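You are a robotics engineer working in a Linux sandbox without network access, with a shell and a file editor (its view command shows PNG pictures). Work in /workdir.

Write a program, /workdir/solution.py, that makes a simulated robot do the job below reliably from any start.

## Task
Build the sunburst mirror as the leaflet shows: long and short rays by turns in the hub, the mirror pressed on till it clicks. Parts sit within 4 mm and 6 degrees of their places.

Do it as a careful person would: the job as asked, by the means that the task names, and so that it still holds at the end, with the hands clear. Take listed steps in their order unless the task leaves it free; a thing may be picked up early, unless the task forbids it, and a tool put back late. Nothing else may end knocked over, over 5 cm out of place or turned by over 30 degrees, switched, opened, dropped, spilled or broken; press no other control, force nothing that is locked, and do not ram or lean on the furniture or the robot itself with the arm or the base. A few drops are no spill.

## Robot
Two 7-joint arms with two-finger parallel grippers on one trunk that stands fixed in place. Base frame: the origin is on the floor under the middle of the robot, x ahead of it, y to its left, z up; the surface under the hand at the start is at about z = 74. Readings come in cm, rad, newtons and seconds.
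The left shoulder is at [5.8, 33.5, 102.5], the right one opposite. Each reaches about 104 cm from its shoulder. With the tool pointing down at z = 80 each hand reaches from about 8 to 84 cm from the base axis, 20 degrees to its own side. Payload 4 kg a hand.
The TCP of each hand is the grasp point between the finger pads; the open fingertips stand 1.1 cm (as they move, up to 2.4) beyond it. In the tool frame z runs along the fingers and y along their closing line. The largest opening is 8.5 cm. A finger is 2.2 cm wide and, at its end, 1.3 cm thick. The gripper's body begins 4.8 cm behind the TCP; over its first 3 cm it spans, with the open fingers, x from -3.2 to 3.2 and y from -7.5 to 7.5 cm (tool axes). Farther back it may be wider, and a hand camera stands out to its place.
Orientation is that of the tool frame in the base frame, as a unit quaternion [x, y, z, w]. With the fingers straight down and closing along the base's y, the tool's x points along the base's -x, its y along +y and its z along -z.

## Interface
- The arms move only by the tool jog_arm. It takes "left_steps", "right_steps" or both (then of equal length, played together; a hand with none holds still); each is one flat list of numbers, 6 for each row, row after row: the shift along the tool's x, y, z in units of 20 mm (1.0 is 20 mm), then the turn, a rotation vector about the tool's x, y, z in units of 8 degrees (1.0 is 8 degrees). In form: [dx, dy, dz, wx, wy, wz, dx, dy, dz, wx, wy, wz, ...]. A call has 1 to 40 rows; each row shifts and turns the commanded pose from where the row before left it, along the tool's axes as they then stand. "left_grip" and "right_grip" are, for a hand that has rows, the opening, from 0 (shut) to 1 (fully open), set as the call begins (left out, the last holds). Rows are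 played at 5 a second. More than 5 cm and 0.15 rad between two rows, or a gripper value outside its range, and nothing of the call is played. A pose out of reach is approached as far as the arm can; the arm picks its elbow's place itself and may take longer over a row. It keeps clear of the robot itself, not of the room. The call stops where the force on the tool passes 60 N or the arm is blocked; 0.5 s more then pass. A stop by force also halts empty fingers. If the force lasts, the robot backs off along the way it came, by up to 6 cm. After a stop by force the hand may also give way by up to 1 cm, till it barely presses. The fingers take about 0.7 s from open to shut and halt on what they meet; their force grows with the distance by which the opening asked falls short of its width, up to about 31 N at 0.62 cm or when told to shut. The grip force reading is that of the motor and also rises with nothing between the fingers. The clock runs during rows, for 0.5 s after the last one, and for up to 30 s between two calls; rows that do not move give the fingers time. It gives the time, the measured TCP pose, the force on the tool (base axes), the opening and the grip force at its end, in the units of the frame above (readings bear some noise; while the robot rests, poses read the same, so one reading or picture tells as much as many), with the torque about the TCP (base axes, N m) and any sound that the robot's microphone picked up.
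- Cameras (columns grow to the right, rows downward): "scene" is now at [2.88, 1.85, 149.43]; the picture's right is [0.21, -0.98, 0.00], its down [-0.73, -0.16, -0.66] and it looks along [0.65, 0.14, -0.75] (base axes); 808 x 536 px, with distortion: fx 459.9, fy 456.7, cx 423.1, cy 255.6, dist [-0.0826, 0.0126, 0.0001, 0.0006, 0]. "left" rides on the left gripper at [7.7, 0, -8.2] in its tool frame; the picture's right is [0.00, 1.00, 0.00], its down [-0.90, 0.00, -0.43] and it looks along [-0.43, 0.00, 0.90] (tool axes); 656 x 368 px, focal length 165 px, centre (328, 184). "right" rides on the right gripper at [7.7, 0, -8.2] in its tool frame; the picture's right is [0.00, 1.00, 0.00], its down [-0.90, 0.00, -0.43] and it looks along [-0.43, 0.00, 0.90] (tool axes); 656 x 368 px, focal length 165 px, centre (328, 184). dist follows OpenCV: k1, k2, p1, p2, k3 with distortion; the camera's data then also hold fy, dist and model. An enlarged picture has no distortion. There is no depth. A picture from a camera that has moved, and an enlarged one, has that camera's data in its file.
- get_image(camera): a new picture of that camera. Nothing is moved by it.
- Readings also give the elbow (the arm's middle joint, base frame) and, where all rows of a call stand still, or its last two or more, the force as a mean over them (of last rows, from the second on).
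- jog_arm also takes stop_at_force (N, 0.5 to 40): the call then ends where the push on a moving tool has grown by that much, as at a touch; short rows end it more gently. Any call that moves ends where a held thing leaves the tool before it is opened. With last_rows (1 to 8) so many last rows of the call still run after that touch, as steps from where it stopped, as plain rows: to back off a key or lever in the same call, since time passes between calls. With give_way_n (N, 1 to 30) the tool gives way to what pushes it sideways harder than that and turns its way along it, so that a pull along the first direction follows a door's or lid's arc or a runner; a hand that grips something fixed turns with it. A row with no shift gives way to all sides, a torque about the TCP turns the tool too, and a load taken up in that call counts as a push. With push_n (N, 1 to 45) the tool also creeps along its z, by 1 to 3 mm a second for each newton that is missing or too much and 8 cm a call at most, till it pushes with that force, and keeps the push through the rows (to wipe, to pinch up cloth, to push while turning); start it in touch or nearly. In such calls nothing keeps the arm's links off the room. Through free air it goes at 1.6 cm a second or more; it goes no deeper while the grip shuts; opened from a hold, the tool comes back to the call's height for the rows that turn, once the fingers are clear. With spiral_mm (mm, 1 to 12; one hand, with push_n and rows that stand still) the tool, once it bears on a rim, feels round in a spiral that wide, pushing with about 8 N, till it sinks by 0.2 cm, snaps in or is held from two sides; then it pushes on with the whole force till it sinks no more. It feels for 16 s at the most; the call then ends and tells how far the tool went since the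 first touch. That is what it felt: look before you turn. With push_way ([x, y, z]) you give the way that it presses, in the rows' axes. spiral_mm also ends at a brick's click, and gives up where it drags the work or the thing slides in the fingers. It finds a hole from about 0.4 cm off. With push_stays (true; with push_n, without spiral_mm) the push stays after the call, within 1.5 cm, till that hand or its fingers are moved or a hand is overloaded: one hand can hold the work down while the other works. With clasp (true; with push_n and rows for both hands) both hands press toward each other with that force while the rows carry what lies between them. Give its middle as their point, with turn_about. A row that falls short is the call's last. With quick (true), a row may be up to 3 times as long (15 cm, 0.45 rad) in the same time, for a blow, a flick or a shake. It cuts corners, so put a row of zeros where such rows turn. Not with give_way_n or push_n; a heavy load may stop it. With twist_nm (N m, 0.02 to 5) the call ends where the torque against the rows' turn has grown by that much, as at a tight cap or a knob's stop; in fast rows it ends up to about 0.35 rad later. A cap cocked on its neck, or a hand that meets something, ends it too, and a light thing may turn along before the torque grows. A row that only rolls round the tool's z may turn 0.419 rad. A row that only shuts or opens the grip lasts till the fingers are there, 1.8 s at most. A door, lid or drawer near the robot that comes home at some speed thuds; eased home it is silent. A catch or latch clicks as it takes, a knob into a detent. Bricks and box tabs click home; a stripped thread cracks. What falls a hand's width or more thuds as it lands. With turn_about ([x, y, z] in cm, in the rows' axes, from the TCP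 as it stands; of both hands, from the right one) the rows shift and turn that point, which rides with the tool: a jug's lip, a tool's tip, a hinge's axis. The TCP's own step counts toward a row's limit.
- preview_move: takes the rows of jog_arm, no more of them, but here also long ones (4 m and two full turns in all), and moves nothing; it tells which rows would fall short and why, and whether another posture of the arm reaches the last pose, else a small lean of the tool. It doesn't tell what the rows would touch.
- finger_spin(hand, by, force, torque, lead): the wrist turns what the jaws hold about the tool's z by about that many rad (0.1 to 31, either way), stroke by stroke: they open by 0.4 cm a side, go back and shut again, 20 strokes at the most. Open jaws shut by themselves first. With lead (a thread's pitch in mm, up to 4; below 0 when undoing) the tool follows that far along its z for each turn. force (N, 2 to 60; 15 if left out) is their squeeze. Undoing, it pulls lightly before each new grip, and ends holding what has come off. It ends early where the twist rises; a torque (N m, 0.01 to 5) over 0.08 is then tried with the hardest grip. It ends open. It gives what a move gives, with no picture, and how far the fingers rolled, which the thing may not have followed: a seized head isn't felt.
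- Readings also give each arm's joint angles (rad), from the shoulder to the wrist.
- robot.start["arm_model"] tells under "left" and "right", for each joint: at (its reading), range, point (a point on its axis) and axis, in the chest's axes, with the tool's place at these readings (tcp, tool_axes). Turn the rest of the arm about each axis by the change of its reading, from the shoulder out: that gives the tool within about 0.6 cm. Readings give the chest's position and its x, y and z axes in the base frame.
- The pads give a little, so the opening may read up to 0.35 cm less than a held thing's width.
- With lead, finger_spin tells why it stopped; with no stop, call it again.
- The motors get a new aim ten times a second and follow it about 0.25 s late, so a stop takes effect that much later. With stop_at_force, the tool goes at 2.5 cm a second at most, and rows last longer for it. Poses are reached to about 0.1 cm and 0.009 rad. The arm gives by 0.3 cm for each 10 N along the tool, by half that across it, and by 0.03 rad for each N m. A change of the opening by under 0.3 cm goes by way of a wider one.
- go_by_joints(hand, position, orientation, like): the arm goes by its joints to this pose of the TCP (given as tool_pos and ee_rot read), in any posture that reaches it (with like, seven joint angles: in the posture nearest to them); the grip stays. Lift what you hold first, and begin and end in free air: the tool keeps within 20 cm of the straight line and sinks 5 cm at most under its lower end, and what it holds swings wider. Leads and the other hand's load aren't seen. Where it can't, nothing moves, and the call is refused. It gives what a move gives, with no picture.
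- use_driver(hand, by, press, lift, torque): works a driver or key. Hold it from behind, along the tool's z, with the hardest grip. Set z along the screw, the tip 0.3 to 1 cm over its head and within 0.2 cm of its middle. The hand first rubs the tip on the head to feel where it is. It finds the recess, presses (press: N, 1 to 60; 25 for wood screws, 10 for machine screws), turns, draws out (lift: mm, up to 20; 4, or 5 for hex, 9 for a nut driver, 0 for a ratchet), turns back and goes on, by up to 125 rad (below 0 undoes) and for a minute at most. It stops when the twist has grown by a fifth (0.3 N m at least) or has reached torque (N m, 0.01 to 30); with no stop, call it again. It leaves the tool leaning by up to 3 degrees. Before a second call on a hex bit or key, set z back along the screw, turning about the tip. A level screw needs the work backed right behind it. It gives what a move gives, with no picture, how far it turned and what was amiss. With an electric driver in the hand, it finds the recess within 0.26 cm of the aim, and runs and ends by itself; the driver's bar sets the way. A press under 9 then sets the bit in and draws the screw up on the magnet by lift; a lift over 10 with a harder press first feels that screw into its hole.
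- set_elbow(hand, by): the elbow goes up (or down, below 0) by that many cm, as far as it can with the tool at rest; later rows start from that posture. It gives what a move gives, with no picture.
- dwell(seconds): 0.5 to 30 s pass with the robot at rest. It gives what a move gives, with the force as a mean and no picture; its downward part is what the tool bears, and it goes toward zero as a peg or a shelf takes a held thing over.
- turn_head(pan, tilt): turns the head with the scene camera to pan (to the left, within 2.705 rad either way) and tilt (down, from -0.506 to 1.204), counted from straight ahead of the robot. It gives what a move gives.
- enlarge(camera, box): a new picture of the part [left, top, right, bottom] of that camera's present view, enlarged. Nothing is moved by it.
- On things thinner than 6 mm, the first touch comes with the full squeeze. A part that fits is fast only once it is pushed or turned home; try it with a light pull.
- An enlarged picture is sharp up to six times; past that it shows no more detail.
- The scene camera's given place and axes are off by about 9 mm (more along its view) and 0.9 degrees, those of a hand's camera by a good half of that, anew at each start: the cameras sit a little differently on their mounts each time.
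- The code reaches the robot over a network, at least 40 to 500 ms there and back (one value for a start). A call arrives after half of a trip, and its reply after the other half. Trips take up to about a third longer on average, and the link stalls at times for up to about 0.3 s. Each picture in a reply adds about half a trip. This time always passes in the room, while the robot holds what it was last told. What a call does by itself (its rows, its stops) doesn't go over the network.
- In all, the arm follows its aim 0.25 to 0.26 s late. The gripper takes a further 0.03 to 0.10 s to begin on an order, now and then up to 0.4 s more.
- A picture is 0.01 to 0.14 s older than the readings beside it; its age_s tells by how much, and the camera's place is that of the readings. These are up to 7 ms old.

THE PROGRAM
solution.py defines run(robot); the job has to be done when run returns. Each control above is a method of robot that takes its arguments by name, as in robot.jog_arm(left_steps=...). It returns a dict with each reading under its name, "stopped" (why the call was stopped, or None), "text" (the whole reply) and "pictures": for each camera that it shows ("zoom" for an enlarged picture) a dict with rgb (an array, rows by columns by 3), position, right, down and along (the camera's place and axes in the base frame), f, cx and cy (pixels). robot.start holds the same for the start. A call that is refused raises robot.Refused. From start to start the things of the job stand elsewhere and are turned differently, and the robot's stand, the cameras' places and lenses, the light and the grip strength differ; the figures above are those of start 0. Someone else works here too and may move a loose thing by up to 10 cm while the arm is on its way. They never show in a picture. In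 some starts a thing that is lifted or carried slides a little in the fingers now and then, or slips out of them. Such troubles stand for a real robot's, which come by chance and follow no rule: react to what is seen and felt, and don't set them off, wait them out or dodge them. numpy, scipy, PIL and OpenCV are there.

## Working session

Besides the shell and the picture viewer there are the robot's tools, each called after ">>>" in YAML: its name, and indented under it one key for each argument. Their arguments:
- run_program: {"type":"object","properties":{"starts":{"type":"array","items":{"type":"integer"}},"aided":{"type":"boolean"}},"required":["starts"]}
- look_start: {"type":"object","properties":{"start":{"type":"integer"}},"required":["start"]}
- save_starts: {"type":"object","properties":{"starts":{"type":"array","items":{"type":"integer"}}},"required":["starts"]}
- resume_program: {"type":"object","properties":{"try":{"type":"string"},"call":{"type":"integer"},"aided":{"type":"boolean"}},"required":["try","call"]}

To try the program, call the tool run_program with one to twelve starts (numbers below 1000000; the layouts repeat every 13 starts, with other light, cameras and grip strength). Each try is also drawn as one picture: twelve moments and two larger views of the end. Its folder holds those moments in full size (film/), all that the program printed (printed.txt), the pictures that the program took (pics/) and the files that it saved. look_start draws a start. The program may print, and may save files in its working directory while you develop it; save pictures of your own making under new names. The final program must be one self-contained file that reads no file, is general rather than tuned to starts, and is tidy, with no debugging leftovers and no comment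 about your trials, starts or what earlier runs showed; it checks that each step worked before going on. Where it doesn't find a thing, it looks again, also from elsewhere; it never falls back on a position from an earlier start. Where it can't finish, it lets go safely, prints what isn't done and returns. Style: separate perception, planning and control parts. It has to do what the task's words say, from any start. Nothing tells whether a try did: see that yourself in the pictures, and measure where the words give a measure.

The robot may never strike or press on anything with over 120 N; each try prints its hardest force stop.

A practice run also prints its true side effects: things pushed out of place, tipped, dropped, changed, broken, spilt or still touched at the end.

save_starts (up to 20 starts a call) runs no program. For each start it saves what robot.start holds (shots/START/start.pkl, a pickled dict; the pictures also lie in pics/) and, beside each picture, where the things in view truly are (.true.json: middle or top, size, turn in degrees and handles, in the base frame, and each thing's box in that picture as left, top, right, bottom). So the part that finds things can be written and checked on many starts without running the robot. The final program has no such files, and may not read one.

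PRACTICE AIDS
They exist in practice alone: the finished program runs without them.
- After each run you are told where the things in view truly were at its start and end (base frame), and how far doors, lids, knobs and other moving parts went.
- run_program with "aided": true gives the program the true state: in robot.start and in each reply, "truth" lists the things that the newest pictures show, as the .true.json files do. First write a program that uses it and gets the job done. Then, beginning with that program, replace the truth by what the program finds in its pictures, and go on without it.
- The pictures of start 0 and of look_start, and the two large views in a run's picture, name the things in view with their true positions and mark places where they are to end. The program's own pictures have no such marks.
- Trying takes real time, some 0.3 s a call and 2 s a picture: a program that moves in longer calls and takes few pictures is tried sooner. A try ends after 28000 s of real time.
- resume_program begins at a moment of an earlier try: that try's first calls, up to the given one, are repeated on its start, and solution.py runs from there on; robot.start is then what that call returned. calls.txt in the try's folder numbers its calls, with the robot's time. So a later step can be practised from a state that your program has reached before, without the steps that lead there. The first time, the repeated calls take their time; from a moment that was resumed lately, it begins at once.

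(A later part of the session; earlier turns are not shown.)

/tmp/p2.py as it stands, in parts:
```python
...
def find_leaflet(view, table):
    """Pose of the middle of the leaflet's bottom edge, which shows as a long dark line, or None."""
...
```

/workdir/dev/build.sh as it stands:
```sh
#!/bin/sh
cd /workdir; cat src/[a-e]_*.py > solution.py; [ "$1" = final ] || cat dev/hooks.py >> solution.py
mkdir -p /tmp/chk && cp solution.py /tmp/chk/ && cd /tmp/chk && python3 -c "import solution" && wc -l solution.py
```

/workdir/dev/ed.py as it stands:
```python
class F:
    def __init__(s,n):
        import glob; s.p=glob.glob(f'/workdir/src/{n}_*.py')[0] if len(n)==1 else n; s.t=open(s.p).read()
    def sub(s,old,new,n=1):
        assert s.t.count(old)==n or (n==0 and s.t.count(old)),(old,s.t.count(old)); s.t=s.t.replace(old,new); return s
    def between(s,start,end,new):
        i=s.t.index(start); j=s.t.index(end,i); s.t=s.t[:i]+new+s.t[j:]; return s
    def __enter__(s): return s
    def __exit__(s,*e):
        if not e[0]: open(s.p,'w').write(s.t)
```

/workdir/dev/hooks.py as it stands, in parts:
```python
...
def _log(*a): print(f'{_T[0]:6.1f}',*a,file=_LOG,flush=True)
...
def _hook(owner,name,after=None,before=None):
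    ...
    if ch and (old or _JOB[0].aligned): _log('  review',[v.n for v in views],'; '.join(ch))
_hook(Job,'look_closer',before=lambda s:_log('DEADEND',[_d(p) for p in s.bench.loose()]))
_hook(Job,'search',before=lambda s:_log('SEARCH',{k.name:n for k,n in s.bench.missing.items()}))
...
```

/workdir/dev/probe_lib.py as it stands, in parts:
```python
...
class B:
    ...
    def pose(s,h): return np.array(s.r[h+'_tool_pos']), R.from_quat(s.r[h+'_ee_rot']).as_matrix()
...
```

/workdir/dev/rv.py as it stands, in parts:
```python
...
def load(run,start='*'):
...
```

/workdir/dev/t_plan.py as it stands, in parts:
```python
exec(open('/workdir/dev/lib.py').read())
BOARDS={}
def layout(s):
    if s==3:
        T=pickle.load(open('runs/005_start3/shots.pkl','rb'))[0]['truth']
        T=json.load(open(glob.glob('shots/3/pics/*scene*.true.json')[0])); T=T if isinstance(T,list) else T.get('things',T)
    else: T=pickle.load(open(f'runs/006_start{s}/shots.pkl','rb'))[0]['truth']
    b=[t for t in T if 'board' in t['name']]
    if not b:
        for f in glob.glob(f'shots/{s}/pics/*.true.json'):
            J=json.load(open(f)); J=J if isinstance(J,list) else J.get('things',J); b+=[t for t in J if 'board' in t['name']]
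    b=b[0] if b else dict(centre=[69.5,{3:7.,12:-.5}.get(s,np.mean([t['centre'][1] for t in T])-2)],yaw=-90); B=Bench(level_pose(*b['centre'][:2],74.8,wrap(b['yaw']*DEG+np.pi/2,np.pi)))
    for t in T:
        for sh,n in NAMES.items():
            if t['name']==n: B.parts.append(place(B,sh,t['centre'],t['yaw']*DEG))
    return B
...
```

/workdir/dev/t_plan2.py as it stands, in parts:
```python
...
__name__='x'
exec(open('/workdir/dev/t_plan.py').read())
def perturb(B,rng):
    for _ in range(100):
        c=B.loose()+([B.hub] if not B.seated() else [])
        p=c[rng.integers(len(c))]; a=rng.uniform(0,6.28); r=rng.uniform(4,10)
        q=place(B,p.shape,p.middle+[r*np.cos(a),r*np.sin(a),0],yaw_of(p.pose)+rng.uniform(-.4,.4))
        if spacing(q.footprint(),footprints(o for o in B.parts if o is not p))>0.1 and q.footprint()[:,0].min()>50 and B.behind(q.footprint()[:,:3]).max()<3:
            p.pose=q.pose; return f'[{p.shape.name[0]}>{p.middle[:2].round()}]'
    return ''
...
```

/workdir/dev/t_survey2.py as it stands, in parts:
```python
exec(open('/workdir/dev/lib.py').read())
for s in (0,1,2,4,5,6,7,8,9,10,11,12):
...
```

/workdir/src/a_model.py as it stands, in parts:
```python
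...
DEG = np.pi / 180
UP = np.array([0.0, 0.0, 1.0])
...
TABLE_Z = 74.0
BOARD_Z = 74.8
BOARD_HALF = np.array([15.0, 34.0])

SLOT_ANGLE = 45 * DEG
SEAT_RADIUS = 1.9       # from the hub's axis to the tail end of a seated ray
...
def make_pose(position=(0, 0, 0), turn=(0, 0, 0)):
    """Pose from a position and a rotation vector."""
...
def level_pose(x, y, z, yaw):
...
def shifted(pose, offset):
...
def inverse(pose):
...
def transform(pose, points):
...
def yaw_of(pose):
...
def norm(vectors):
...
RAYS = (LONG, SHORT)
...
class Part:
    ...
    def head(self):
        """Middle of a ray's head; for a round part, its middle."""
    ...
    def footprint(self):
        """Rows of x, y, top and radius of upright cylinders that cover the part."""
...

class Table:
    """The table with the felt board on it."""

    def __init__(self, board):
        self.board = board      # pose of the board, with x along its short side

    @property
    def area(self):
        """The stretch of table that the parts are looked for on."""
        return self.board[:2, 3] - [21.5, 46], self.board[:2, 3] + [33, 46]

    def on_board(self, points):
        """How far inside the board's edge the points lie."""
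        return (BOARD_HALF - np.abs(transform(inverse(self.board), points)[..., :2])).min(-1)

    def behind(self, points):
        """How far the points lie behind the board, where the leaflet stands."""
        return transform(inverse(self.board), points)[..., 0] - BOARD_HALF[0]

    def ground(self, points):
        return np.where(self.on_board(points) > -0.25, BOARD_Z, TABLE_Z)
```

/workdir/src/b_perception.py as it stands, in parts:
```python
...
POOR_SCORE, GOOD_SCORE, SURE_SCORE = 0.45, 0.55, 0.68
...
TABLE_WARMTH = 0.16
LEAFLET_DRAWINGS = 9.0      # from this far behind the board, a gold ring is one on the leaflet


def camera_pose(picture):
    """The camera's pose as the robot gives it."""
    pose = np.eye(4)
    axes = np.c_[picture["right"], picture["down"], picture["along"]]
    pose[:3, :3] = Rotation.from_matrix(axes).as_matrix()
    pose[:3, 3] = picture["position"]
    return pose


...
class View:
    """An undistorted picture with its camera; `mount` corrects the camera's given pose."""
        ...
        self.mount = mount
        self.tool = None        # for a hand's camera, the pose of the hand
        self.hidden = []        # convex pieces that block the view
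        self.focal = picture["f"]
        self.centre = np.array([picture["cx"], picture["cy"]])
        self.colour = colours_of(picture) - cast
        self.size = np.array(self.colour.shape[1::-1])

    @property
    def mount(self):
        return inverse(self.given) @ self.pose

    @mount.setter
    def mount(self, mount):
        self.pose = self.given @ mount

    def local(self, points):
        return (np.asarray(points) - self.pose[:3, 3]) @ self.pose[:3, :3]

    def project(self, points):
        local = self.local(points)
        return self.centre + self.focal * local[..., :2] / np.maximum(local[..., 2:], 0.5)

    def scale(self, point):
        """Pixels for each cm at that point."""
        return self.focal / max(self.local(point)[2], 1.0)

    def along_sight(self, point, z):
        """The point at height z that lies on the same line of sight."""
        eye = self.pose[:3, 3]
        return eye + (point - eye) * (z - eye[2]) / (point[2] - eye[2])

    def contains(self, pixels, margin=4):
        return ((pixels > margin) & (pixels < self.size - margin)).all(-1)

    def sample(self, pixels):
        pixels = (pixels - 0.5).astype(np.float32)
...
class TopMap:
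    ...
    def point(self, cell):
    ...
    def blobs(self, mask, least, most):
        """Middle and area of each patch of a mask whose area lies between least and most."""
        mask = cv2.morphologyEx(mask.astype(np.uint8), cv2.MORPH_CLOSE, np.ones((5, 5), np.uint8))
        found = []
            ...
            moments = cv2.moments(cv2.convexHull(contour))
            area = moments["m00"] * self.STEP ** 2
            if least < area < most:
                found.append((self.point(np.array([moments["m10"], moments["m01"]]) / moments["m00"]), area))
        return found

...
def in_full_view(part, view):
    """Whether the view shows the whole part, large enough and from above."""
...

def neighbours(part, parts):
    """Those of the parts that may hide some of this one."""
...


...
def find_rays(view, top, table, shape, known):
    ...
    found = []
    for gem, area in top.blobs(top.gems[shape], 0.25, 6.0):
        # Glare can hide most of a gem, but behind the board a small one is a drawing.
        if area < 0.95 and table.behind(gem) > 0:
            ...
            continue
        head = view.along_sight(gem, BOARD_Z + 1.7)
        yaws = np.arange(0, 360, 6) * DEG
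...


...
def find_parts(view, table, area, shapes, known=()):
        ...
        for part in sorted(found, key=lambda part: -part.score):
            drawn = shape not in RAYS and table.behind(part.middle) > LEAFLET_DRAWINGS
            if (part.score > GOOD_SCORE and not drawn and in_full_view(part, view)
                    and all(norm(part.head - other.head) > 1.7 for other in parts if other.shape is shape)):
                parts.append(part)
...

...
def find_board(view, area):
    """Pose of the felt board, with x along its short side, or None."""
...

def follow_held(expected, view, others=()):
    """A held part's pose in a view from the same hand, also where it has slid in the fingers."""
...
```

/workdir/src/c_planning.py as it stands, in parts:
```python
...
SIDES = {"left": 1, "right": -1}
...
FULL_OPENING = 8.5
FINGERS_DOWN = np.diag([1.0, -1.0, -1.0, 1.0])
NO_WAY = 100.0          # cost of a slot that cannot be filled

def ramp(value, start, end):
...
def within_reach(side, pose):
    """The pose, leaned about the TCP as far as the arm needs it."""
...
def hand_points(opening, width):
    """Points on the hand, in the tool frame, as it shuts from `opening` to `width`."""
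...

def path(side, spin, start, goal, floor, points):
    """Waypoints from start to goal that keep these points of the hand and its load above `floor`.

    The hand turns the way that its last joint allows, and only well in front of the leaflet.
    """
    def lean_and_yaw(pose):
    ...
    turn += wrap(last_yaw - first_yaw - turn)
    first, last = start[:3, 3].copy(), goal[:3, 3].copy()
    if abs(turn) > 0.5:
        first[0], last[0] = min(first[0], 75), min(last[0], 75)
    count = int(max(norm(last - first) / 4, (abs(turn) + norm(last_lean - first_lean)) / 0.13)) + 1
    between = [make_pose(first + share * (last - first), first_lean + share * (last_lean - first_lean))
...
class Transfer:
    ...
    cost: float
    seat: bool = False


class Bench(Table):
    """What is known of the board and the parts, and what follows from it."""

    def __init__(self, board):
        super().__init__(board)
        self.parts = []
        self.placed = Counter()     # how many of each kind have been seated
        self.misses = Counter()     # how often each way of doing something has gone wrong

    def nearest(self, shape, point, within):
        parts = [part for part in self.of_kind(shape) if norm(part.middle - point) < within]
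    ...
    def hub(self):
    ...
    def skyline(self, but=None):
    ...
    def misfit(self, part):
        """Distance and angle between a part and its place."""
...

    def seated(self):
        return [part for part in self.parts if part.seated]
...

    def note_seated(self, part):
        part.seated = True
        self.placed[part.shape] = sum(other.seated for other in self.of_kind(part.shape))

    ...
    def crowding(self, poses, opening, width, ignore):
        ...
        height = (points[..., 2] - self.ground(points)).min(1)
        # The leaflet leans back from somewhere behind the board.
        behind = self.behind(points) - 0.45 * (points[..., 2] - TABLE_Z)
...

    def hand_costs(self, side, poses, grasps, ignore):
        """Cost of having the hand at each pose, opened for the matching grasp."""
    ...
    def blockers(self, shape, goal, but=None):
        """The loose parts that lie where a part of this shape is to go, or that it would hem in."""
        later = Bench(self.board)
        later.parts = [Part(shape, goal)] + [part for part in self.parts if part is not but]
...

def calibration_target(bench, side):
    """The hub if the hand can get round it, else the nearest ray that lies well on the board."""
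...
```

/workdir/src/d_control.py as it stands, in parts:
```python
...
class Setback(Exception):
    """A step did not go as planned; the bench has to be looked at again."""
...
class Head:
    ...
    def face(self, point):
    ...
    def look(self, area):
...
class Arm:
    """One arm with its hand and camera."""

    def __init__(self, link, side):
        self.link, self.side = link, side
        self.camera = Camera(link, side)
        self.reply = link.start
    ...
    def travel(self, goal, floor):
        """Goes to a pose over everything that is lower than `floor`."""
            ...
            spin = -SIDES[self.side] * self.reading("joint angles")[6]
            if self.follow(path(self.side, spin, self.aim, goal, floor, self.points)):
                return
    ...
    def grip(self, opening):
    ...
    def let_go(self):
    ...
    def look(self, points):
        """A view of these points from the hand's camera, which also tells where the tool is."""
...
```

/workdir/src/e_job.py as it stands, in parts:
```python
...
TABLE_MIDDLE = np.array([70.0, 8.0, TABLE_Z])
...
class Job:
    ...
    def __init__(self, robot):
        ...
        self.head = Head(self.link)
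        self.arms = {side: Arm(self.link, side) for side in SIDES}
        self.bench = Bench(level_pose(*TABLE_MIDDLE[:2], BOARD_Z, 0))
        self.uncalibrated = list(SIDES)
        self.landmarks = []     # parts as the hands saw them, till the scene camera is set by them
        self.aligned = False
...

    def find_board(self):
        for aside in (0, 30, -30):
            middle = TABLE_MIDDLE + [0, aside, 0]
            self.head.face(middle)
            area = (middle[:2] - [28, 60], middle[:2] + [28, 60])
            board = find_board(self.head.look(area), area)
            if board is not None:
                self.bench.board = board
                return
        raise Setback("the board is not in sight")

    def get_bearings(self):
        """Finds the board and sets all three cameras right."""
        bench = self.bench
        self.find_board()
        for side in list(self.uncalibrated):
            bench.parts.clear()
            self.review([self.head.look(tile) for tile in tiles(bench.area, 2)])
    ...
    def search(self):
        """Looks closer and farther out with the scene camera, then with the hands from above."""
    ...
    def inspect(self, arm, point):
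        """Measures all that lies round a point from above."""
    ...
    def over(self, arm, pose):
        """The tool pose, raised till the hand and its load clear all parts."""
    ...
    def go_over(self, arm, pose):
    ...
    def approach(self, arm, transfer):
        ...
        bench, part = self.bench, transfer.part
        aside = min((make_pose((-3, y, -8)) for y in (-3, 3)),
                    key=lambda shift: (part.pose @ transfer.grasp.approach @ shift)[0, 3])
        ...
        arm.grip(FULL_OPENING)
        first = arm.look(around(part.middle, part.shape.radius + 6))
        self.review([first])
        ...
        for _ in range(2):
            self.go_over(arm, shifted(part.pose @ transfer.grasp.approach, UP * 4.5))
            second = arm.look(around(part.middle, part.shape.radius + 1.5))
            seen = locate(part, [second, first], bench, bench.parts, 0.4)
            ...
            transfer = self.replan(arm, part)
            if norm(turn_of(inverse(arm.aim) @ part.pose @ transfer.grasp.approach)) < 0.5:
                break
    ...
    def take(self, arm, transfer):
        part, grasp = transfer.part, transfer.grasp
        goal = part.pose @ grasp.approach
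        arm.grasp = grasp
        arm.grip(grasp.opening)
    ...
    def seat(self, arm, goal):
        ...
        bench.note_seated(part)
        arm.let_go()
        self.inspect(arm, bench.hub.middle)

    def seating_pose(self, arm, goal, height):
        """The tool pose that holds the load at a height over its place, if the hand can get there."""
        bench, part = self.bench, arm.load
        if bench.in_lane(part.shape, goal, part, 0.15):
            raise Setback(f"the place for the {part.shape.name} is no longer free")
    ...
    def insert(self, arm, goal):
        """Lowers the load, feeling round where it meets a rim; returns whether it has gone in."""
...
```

View /tmp/o.png

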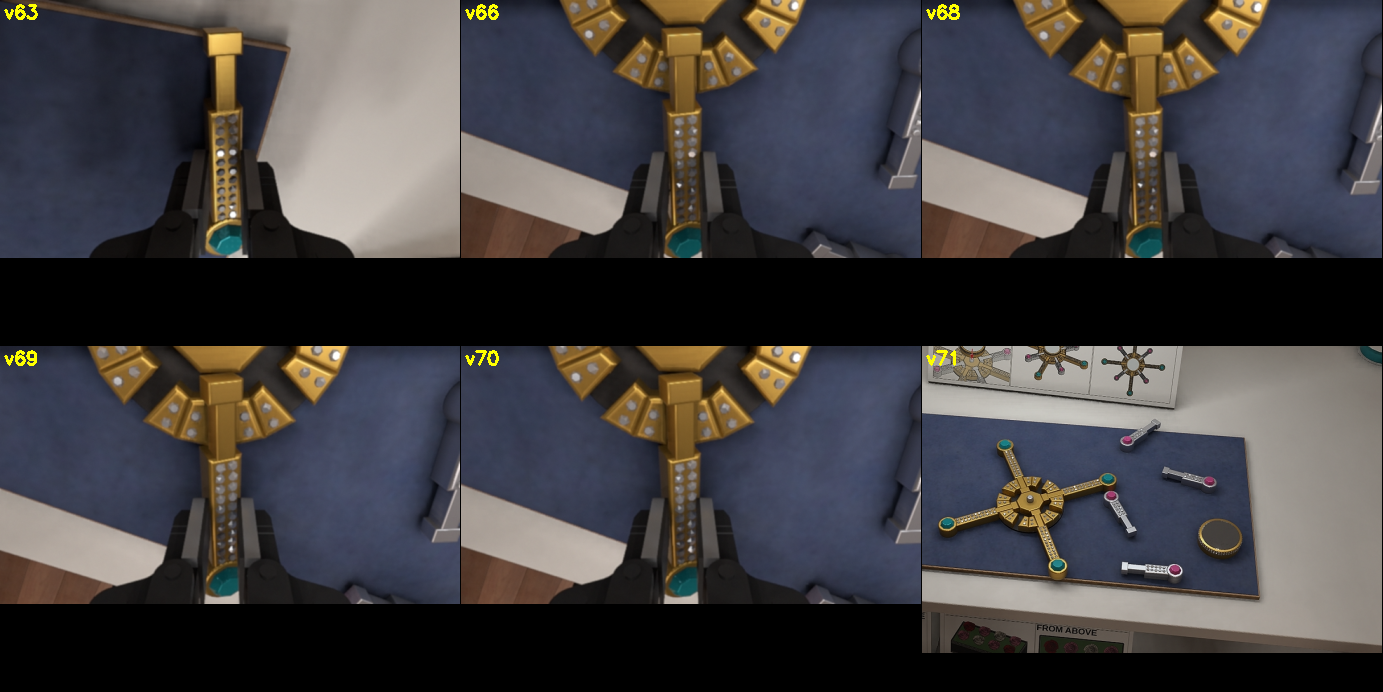

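```bash
cd /workdir && cat > /tmp/e4.py <<'EOF'
import sys; sys.path.insert(0,'/workdir/dev')
from ed import F
with F('a') as f:
    f.sub('''BOARD_HALF = np.array([15.0, 34.0])
''','''BOARD_HALF = np.array([15.0, 34.0])
LEAFLET_HALF, LEAFLET_LEAN = 21.0, 29 * DEG
''')
    f.between('class Table:','''    @property
    def area''','''class Table:
    """The table with the felt board on it and the leaflet's stand behind that."""

    def __init__(self, board, leaflet=None):
        self.board = board          # pose of the board, with x along its short side
        self.leaflet = leaflet      # pose of the leaflet's bottom edge, with x pointing back

''')
    f.between('    def behind(self','    def ground(self','')
    f.t+='''
    @property
    def leaflet_foot(self):
        """As long as the leaflet has not been seen, it may stand anywhere behind the board."""
        behind_board = self.board @ make_pose((BOARD_HALF[0] + 1, 0, TABLE_Z - BOARD_Z))
        return (behind_board, 99.0) if self.leaflet is None else (self.leaflet, LEAFLET_HALF)

    def off_leaflet(self, points):
        """How far the points lie in front of the leaflet's face, and how far beside it."""
        foot, half_width = self.leaflet_foot
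        x, y, z = np.moveaxis(transform(inverse(foot), points), -1, 0)
        return z * np.sin(LEAFLET_LEAN) - x * np.cos(LEAFLET_LEAN), np.abs(y) - half_width

    def leaflet_gap(self, points):
        return np.maximum(*self.off_leaflet(points)).min(-1)

    def withdrawn(self, point, berth):
        """The point, brought straight forward till it is `berth` in front of the leaflet's foot."""
        foot, _ = self.leaflet_foot
        return point - foot[:3, 0] * max(transform(inverse(foot), point)[0] + berth, 0)
'''
with F('b') as f:
    f.between('LEAFLET_DRAWINGS = ','\n\ndef camera_pose','')
    f.sub('''def neighbours(part, parts):''','''def is_drawn(point, view, table):
    """Whether what seems to lie at a point is only a drawing on the leaflet."""
    in_front, beside = table.off_leaflet(np.linspace(view.pose[:3, 3], point, 200))
    return ((in_front < 0.7) & (beside < -0.3)).any()


def neighbours(part, parts):''')
    f.between('''    for gem, area in top.blobs(''','''        head = view.along_sight(gem, BOARD_Z + 1.7)''','''    for gem in top.blobs(top.gems[shape], 0.25, 6.0):
        if is_drawn(gem, view, table) or any(norm(view.along_sight(gem, part.head[2] + 1) - part.head) < 1.8
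                                             for part in known if part.shape is shape):
            continue
''')
    f.sub('"""Middle and area of each patch','"""Middle of each patch')
    f.sub('''            area = moments["m00"] * self.STEP ** 2
            if least < area < most:
                found.append((self.point(np.array([moments["m10"], moments["m01"]]) / moments["m00"]), area))
''','''            if least < moments["m00"] * self.STEP ** 2 < most:
                found.append(self.point(np.array([moments["m10"], moments["m01"]]) / moments["m00"]))
''')
    f.sub('''            drawn = shape not in RAYS and table.behind(part.middle) > LEAFLET_DRAWINGS
            if (part.score > GOOD_SCORE and not drawn and in_full_view(part, view)
''','''            if (part.score > GOOD_SCORE and in_full_view(part, view) and not is_drawn(part.head, view, table)
''')
    f.sub('''def follow_held(''','''def find_leaflet(view, board):
    """Pose of the leaflet's bottom edge, a long dark line behind the board, or None."""
    step = 0.25
    x, y = np.meshgrid(np.arange(-6, 18, step) + BOARD_HALF[0], np.arange(-38, 38, step), indexing="ij")
    best, leaflet = 0.03, None
    for yaw in np.arange(-15, 15.1, 0.5) * DEG:
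        frame = board @ level_pose(0, 0, TABLE_Z - BOARD_Z, yaw)
        bright = view.sample(view.project(transform(frame, np.dstack([x, y, 0 * x]))))[..., 2]
        dip = np.minimum(np.roll(bright, 4, 0), np.roll(bright, -4, 0)) - bright
        line = cv2.blur(0.1 * np.tanh(dip / 0.1), (int(2 * LEAFLET_HALF / step), 1), borderType=cv2.BORDER_CONSTANT)
        cell = np.unravel_index(line.argmax(), line.shape)
        if line[cell] > best:
            best, leaflet = line[cell], frame @ make_pose((x[cell], y[cell], 0))
    return leaflet


def follow_held(''')
with F('c') as f:
    f.sub('''NO_WAY = 100.0 ''','''LEAFLET_BERTH = 12.0    # the hand turns and goes sideways only this far in front of the leaflet
NO_WAY = 100.0 ''')
    f.sub('def path(side, spin, start, goal, floor, points):','def path(table, side, spin, start, goal, floor, points):')
    f.sub('''    The hand turns the way that its last joint allows, and only well in front of the leaflet.
''','''    The hand turns the way that its last joint allows, and goes round in front of the leaflet.
''')
    f.between('''    first, last = start[:3, 3].copy()''','''    count = int(max(''','''    first, last = start[:3, 3], goal[:3, 3]
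    if abs(turn) > 0.5 or abs(last[1] - first[1]) > 6:
        first, last = table.withdrawn(first, LEAFLET_BERTH), table.withdrawn(last, LEAFLET_BERTH)
''')
    f.sub('''    def __init__(self, board):
        super().__init__(board)
''','''    def __init__(self, board, leaflet=None):
        super().__init__(board, leaflet)
''')
    f.sub('later = Bench(self.board)','later = Bench(self.board, self.leaflet)')
    f.between('''        # The leaflet leans back''','''    def hand_costs''','''        room = self.leaflet_gap(points)
        cost = 3 * ramp(gap, 0.6, 0.1) ** 2 + ramp(room, 3, 1.5)
        return np.where((gap > 0.1) & (height > 0.05) & (room > 0.5), cost, np.inf)

    def widest_opening(self, pose, least):
        """How far the fingers can open at a pose and still keep off the leaflet."""
        room = self.leaflet_gap(transform(pose, hand_points(FULL_OPENING, FULL_OPENING)))
        return np.clip(FULL_OPENING + 2 * (room - 2), least, FULL_OPENING)

''')
    f.sub('''    def seated(self):''','''    def sits_well(self, part):
        distance, angle = self.misfit(part)
        return distance < 0.4 and angle < 6 * DEG

    def seated(self):''')
    f.sub('''    def note_seated(self, part):
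        part.seated = True
''','''    def note_seated(self, part, seated=True):
        part.seated = seated
''')
    f.sub('''def calibration_target(''','''def vantage(bench, side, pose):
    """A tool pose above and beside a grasp, on the side away from the leaflet."""
    return max((within_reach(side, pose @ make_pose((-3, y, -8))) for y in (-3, 3)),
               key=lambda pose: bench.leaflet_gap(transform(pose, hand_points(FULL_OPENING, FULL_OPENING))))


def calibration_target(''')
with F('d') as f:
    f.sub('''    def __init__(self, link, side):
        self.link, self.side = link, side
''','''    def __init__(self, link, side, table):
        self.link, self.side, self.table = link, side, table
''')
    f.sub('path(self.side, spin','path(self.table, self.side, spin')
with F('e') as f:
    f.sub('''        self.arms = {side: Arm(self.link, side) for side in SIDES}
        self.bench = Bench(level_pose(*TABLE_MIDDLE[:2], BOARD_Z, 0))
''','''        self.bench = Bench(level_pose(*TABLE_MIDDLE[:2], BOARD_Z, 0))
        self.arms = {side: Arm(self.link, side, self.bench) for side in SIDES}
''')
    f.between('''    def find_board(self):''','''    def get_bearings''','''    def find_board(self):
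        """Finds the board and the leaflet, with the head turned further where need be."""
        bench, found = self.bench, False
        for aside in (0, 20, -20):
            middle = TABLE_MIDDLE + [0, aside, 0]
            self.head.face(middle)
            area = (middle[:2] - [28, 60], middle[:2] + [28, 60])
            view = self.head.look(area)
            board = find_board(view, area)
            if board is not None:
                bench.board, bench.leaflet, found = board, find_leaflet(view, board), True
                if bench.leaflet is not None:
                    return
        if not found:
            raise Setback("the board is not in sight")

''')
    f.between('''        aside = min((make_pose((-3, y, -8))''','''        first = arm.look(''','''
        def hover():
            return shifted(part.pose @ transfer.grasp.approach, UP * 4.5)

        arm.grip(bench.widest_opening(hover(), transfer.grasp.opening))
        arm.travel(self.over(arm, vantage(bench, arm.side, part.pose @ transfer.grasp.approach)), bench.skyline() + 2)
''')
    f.sub('''            self.go_over(arm, shifted(part.pose @ transfer.grasp.approach, UP * 4.5))
''','''            self.go_over(arm, hover())
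''')
    f.sub('''inverse(arm.aim) @ part.pose @ transfer.grasp.approach)) < 0.5''','''inverse(arm.aim) @ hover())) < 0.5''')
    f.sub('''        arm.let_go()
        self.inspect(arm, bench.hub.middle)

    def seating_pose''','''        arm.let_go()
        self.inspect(arm, bench.hub.middle)
        if part.shape in RAYS and bench.hub and not bench.sits_well(part):
            bench.note_seated(part, False)
            raise Setback(f"the {part.shape.name} does not sit well")

    def seating_pose''')
with F('dev/hooks.py') as f:
    f.sub("_hook(Job,'look_closer'","_hook(globals(),'find_leaflet',lambda r,v,b:_log('BOARD',b[:2,3],round(yaw_of(b)/DEG,1),'leaflet',r is not None and (r[:2,3],round(yaw_of(r)/DEG,1))))\n_hook(Job,'look_closer'")
EOF
python3 /tmp/e4.py && dev/build.sh && cat dev/t_survey2.py
```

```text
2008 solution.py
exec(open('/workdir/dev/lib.py').read())
for s in (0,1,2,4,5,6,7,8,9,10,11,12):
    S=pickle.load(open(f'runs/006_start{s}/shots.pkl','rb')); T=S[0]['truth']; t0=time.time()
    v=View(S[0]['pic'],np.eye(4)); b=find_board(v,((42,-52),(98,68)))
    B=Bench(b); review(B.parts,[View(x['pic'],np.eye(4)) for x in S[1:]],B,B.area); t1=time.time()-t0
    review(B.parts,[View(x['pic'],np.eye(4)) for x in S[1:]],B,B.area,slack=.5)
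    print(s,b[:2,3],round(yaw_of(b)/DEG,1),len(B.parts),{k.name:n for k,n in B.missing.items()},np.array([p.score for p in B.parts]),round(t1,1),round(time.time()-t0-t1,1))
```

```bash
cd /workdir && cat > /tmp/e5.py <<'EOF'
import sys; sys.path.insert(0,'/workdir/dev')
from ed import F
with F('c') as f:
    f.sub('''    seat: bool = False

''','''    seat: bool = False

    @property
    def approach(self):
        """The tool pose at which the fingers close."""
        return self.part.pose @ self.grasp.approach

    @property
    def hover(self):
        """The tool pose for the last look at the part."""
        return shifted(self.approach, 4.5 * UP)

''')
with F('e') as f:
    f.between('''
        def hover():''','''        first = arm.look(''','''        arm.grip(bench.widest_opening(transfer.hover, transfer.grasp.opening))
        arm.travel(self.over(arm, vantage(bench, arm.side, transfer.approach)), bench.skyline() + 2)
''')
    f.sub('hover()','transfer.hover',2)
    f.sub('''        part, grasp = transfer.part, transfer.grasp
        goal = part.pose @ grasp.approach
''','''        part, grasp, goal = transfer.part, transfer.grasp, transfer.approach
''')
with F('dev/t_plan.py') as f:
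    f.sub('''    for t in T:
        for sh,n''','''    lx,ly,la=LEAF[s]; B.leaflet=level_pose(lx,ly,74,la*DEG)
    for t in T:
        for sh,n''')
    f.sub('BOARDS={}','LEAF=[(92,12.5,-3.2),(88.75,11.4,0),(91.7,-8.7,-2.5),(86.8,-6,.7),(90.9,17.7,9.3),(90.7,12.9,-7),(88.7,11.7,1.5),(90.6,7.4,-2.5),(89.7,23.2,-5.3),(87.8,1.1,-2),(92.3,-.2,3.2),(92.5,11.5,-3),(92.3,-5.2,4)]')
with F('dev/t_plan2.py') as f:
    f.sub("B.behind(q.footprint()[:,:3]).max()<3","B.leaflet_gap(q.footprint()[:,:3]*[1,1,0]+[0,0,74])>1.5")
with F('dev/t_survey2.py') as f:
    f.sub("B=Bench(b);","B=Bench(b,find_leaflet(v,b)); print(B.leaflet[:2,3],round(yaw_of(B.leaflet)/DEG,1),end=' ');")
EOF
python3 /tmp/e5.py && dev/build.sh && (python3 dev/t_plan.py > /tmp/tp.txt 2>&1 &) ; python3 dev/t_survey2.py; sleep 45; cat /tmp/tp.txt
```

```text
2013 solution.py
[93.43 12.47] -1.7 0 [71.22 14.13] 0.8 10 {} [0.97 0.97 0.93 0.8  0.82 0.9  0.89 0.89 0.91 0.84] 7.4 1.2
[79.89 21.21] -2.5 1 [69.6   9.15] 1.5 9 {'long ray': 1} [0.92 0.88 0.9  0.82 0.73 0.88 0.89 0.78 0.88] 8.8 3.0
[95.92 -7.96] -2.2 2 [73.    0.69] 0.8 10 {} [0.85 0.92 0.93 0.92 0.74 0.82 0.77 0.84 0.92 0.82] 7.4 0.8
[90.83 16.1 ] 9.3 4 [68.45  8.9 ] 0.8 10 {} [0.97 0.91 0.87 0.92 0.82 0.9  0.91 0.9  0.9  0.86] 6.8 1.3
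[89.28 10.4 ] -6.0 5 [68.31 16.62] 0.0 10 {} [0.94 0.93 0.88 0.84 0.88 0.85 0.82 0.83 0.84 0.87] 6.7 1.1
[88.55 11.72] 0.7 6 [69.33  9.73] -0.8 10 {} [0.97 0.97 0.97 0.9  0.82 0.92 0.92 0.93 0.92 0.88] 8.2 1.6
[90.32  6.75] -3.4 7 [69.05 11.26] -4.4 10 {} [0.93 0.92 0.91 0.71 0.83 0.87 0.88 0.88 0.88 0.86] 7.6 1.3
[86.37 22.22] -5.0 8 [67.19 18.12] 0.0 10 {} [0.91 0.91 0.89 0.85 0.85 0.85 0.77 0.81 0.87 0.82] 8.6 1.9
[89.82  0.53] -2.0 9 [71.19  4.19] 0.0 10 {} [0.98 0.97 0.98 0.76 0.83 0.88 0.92 0.93 0.93 0.92] 6.8 0.7
[90.54 -1.87] 2.5 10 [68.88  1.44] 0.0 10 {} [0.97 0.96 0.88 0.74 0.85 0.9  0.88 0.87 0.83 0.8 ] 7.0 1.3
[94.99 13.51] -3.8 11 [71.59 12.05] -0.8 10 {} [0.97 0.98 0.92 0.87 0.82 0.91 0.92 0.9  0.85 0.84] 7.4 1.3
[94.6  -5.05] 4.2 12 [71.66  0.02] -0.3 10 {} [0.86 0.97 0.97 0.98 0.95 0.86 0.85 0.91 0.93 0.91] 5.4 0.5
0 OK   13s lL0 lL0 lL1 lS*3 lL4 lS0 lS0 rS1 lS*7 lS2 lM1
1 OK   6s lL0 lL0 lL0 lL3 lS0 lS1 rS2 lS4 lM1
2 OK   6s lL0 lL0 lL1 rL4 rS0 rS0 rS1 rS*5 rS1 rM1
3 OK   6s lH*0 lL0 lL0 lL0 lL3 lS0 rS0 rS3 rS4 rM1
4 OK   10s lL0 lL0 lL0 rS*4 lL1 lS0 rS1 rS1 lS3 lM1
5 OK   5s lL0 lL0 lL0 lL2 lS0 rS1 lS1 lS3 rM2
6 OK   7s lL0 lL0 lL0 lL2 lS0 lS0 rS1 rS*7 lS0 rM1
7 OK   8s lL0 lL0 lL0 lL1 lS0 lS0 rS1 rS2 rM1
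8 OK   9s lL0 lL0 lL0 lL*10 lL0 lS0 lS0 lS1 lS2 lM1
9 OK   7s lL0 lL0 lL1 lL6 rS0 rS1 lS2 rS7 rM1
10 OK   6s lL0 lL0 lL0 lL2 lS0 rS1 rS5 rS*7 lS0 rM2
11 OK   5s lL0 lL0 lL1 lL6 lS0 lS1 rS2 rS*5 lS0 lM2
12 OK   10s lL0 lL0 lL2 rS*4 lL4 rS0 rS1 rS1 rS4 rM1
```

```bash
cd /workdir && cat > /tmp/p.py <<'EOF'
exec(open('/workdir/dev/lib.py').read())
S=pickle.load(open(f'runs/006_start1/shots.pkl','rb')); v=View(S[0]['pic'],np.eye(4)); b=find_board(v,((42,-52),(98,68)))
step=.25
x, y = np.meshgrid(np.arange(-6, 18, step) + BOARD_HALF[0], np.arange(-38, 38, step), indexing="ij")
frame = b @ level_pose(0, 0, TABLE_Z - BOARD_Z, 0)
bright = view=v.sample(v.project(transform(frame, np.dstack([x, y, 0 * x]))))[..., 2]
dip = np.minimum(np.roll(bright, 4, 0), np.roll(bright, -4, 0)) - bright
line = cv2.blur(0.1 * np.tanh(dip / 0.1), (168, 1), borderType=cv2.BORDER_CONSTANT)
print(line.max(1).round(3))
cv2.imwrite('/tmp/o.png',S[0]['pic']['rgb'][:,:,::-1])
EOF
python3 /tmp/p.py
```

```text
[ 0.01  0.01  0.01  0.    0.01  0.03  0.03  0.02 -0.   -0.   -0.   -0.   -0.   -0.   -0.   -0.   -0.   -0.   -0.    0.    0.01  0.01  0.    0.   -0.   -0.02 -0.03 -0.03 -0.02 -0.01 -0.   -0.   -0.
 -0.   -0.   -0.   -0.   -0.   -0.   -0.   -0.    0.    0.    0.    0.   -0.   -0.   -0.   -0.   -0.   -0.   -0.    0.    0.    0.    0.    0.   -0.   -0.   -0.   -0.   -0.   -0.   -0.   -0.   -0.
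  0.    0.    0.    0.    0.   -0.   -0.    0.    0.    0.    0.    0.    0.   -0.   -0.   -0.    0.    0.01  0.01  0.   -0.   -0.   -0.   -0.   -0.   -0.   -0.04 -0.04 -0.04 -0.04]
```

View /tmp/o.png

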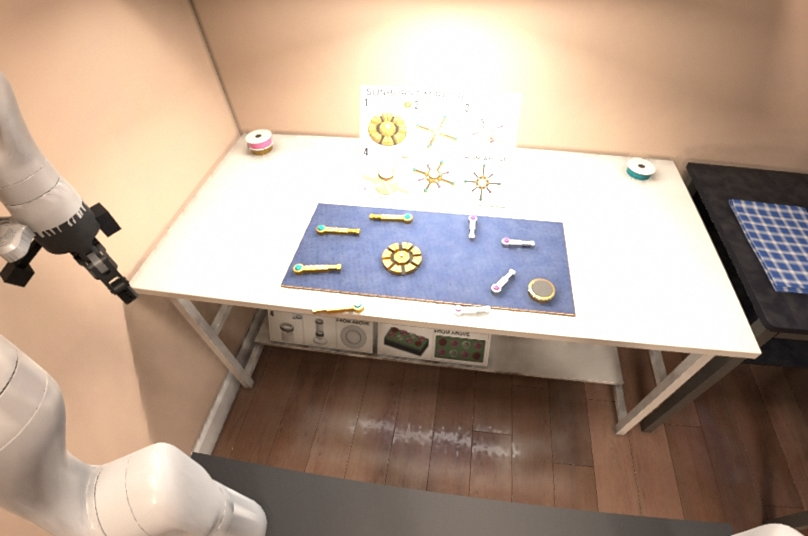

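```bash
cd /workdir && cat > /tmp/p2.py <<'EOF'
import sys; sys.path.insert(0,'/workdir/dev')
from rv import *
import os
ims=[]
for dd in sorted(glob.glob('/workdir/runs/01[234]*_start*')):
    run,st=int(dd.split('/')[-1][:3]),dd.split('start')[1]
    n=int(re.search(r'PLAN v(\d+)',open(dd+'/log.txt').read())[1]); V=load(run,st)
    vb=V(n-3); mid=np.array([70,8.]); B=find_board(vb,(mid-[28,60],mid+[28,60]))
    L=find_leaflet(vb,B); print(run,st,L is not None and (L[:2,3],round(yaw_of(L)/DEG,1)),(vb.rgb.min(2)>250).mean().round(2))
    ims.append(cv2.resize(vb.rgb[:,:,::-1],(700,300)))
cv2.imwrite('/tmp/o.png',np.vstack([np.hstack(ims[i:i+2]) for i in range(0,4,2)]))
EOF
python3 /tmp/p2.py; python3 - <<'EOF'
import cv2,glob,numpy as np
r=[]
for d in glob.glob('/workdir/shots/*'):
    im=cv2.imread(d+'/pics/000_scene.png'); r.append((round((im[100:230,300:560].min(2)>250).mean(),2),d.split('/')[-1]))
print(sorted(r)[::-1][:14])
EOF
```

```text
12 0 (array([92.04, 12.44]), np.float64(-3.0)) 0.0
13 0 (array([91.85, 12.4 ]), np.float64(-2.8)) 0.0
13 2 (array([91.83, -9.02]), np.float64(-3.5)) 0.0
13 5 (array([91.09, 13.07]), np.float64(-6.5)) 0.0
14 1 (array([88.96, 11.58]), np.float64(-0.5)) 0.15
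14 3 (array([86.68, -5.83]), np.float64(1.0)) 0.0
14 4 (array([90.87, 17.87]), np.float64(10.1)) 0.0
14 6 (array([88.59, 11.84]), np.float64(1.0)) 0.01
[(np.float64(0.45), '1'), (np.float64(0.21), '126'), (np.float64(0.19), '6'), (np.float64(0.11), '100'), (np.float64(0.08), '135'), (np.float64(0.05), '116'), (np.float64(0.05), '102'), (np.float64(0.04), '121'), (np.float64(0.03), '3'), (np.float64(0.03), '112'), (np.float64(0.02), '7'), (np.float64(0.02), '127'), (np.float64(0.02), '104'), (np.float64(0.01), '2')]
```

View /tmp/o.png

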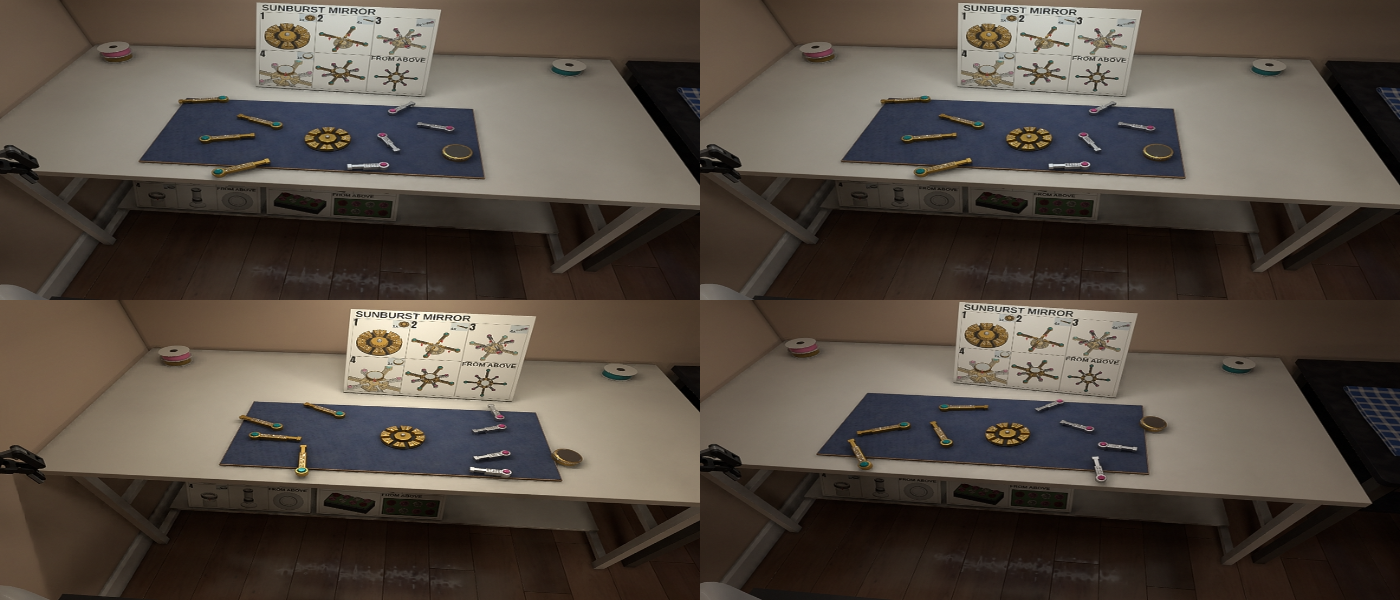

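```bash
cd /workdir && cat > /tmp/e6.py <<'EOF'
import sys; sys.path.insert(0,'/workdir/dev')
from ed import F
with F('b') as f:
    f.sub("np.arange(-6, 18, step) + BOARD_HALF[0]","np.arange(-0.5, 18, step) + BOARD_HALF[0]")
    f.sub("best, leaflet = 0.03, None","best, leaflet = 0.02, None")
    f.sub('''        bright = view.sample(view.project(transform(frame, np.dstack([x, y, 0 * x]))))[..., 2]
        dip = np.minimum(np.roll(bright, 4, 0), np.roll(bright, -4, 0)) - bright
''','''        before, on, behind = (view.sample(view.project(transform(frame, np.dstack([x + shift, y, 0 * x]))))[..., 2]
                              for shift in (-1, 0, 1))
        dip = np.minimum(before, behind) - on
''')
    f.sub("np.arange(-0.5, 18, step)","np.arange(1, 18, step)")
with F('e') as f:
    f.sub('''            view = self.head.look(area)
            board = find_board(view, area)
            if board is not None:
                bench.board, bench.leaflet, found = board, find_leaflet(view, board), True
''','''            board = find_board(self.head.look(area), area)
            if board is not None:
                behind = self.head.look((board[:2, 3] + [10, -38], board[:2, 3] + [36, 38]))
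                bench.board, bench.leaflet, found = board, find_leaflet(behind, board), True
''')
EOF
python3 /tmp/e6.py && dev/build.sh && python3 /tmp/p2.py
```

```text
2014 solution.py
12 0 (array([92.04, 12.44]), np.float64(-3.0)) 0.0
13 0 (array([91.85, 12.4 ]), np.float64(-2.8)) 0.0
13 2 (array([91.83, -9.02]), np.float64(-3.5)) 0.0
13 5 (array([91.09, 13.07]), np.float64(-6.5)) 0.0
14 1 (array([88.96, 11.58]), np.float64(-0.5)) 0.15
14 3 (array([86.68, -5.83]), np.float64(1.0)) 0.0
14 4 (array([90.87, 17.87]), np.float64(10.1)) 0.0
14 6 (array([88.59, 11.84]), np.float64(1.0)) 0.01
```

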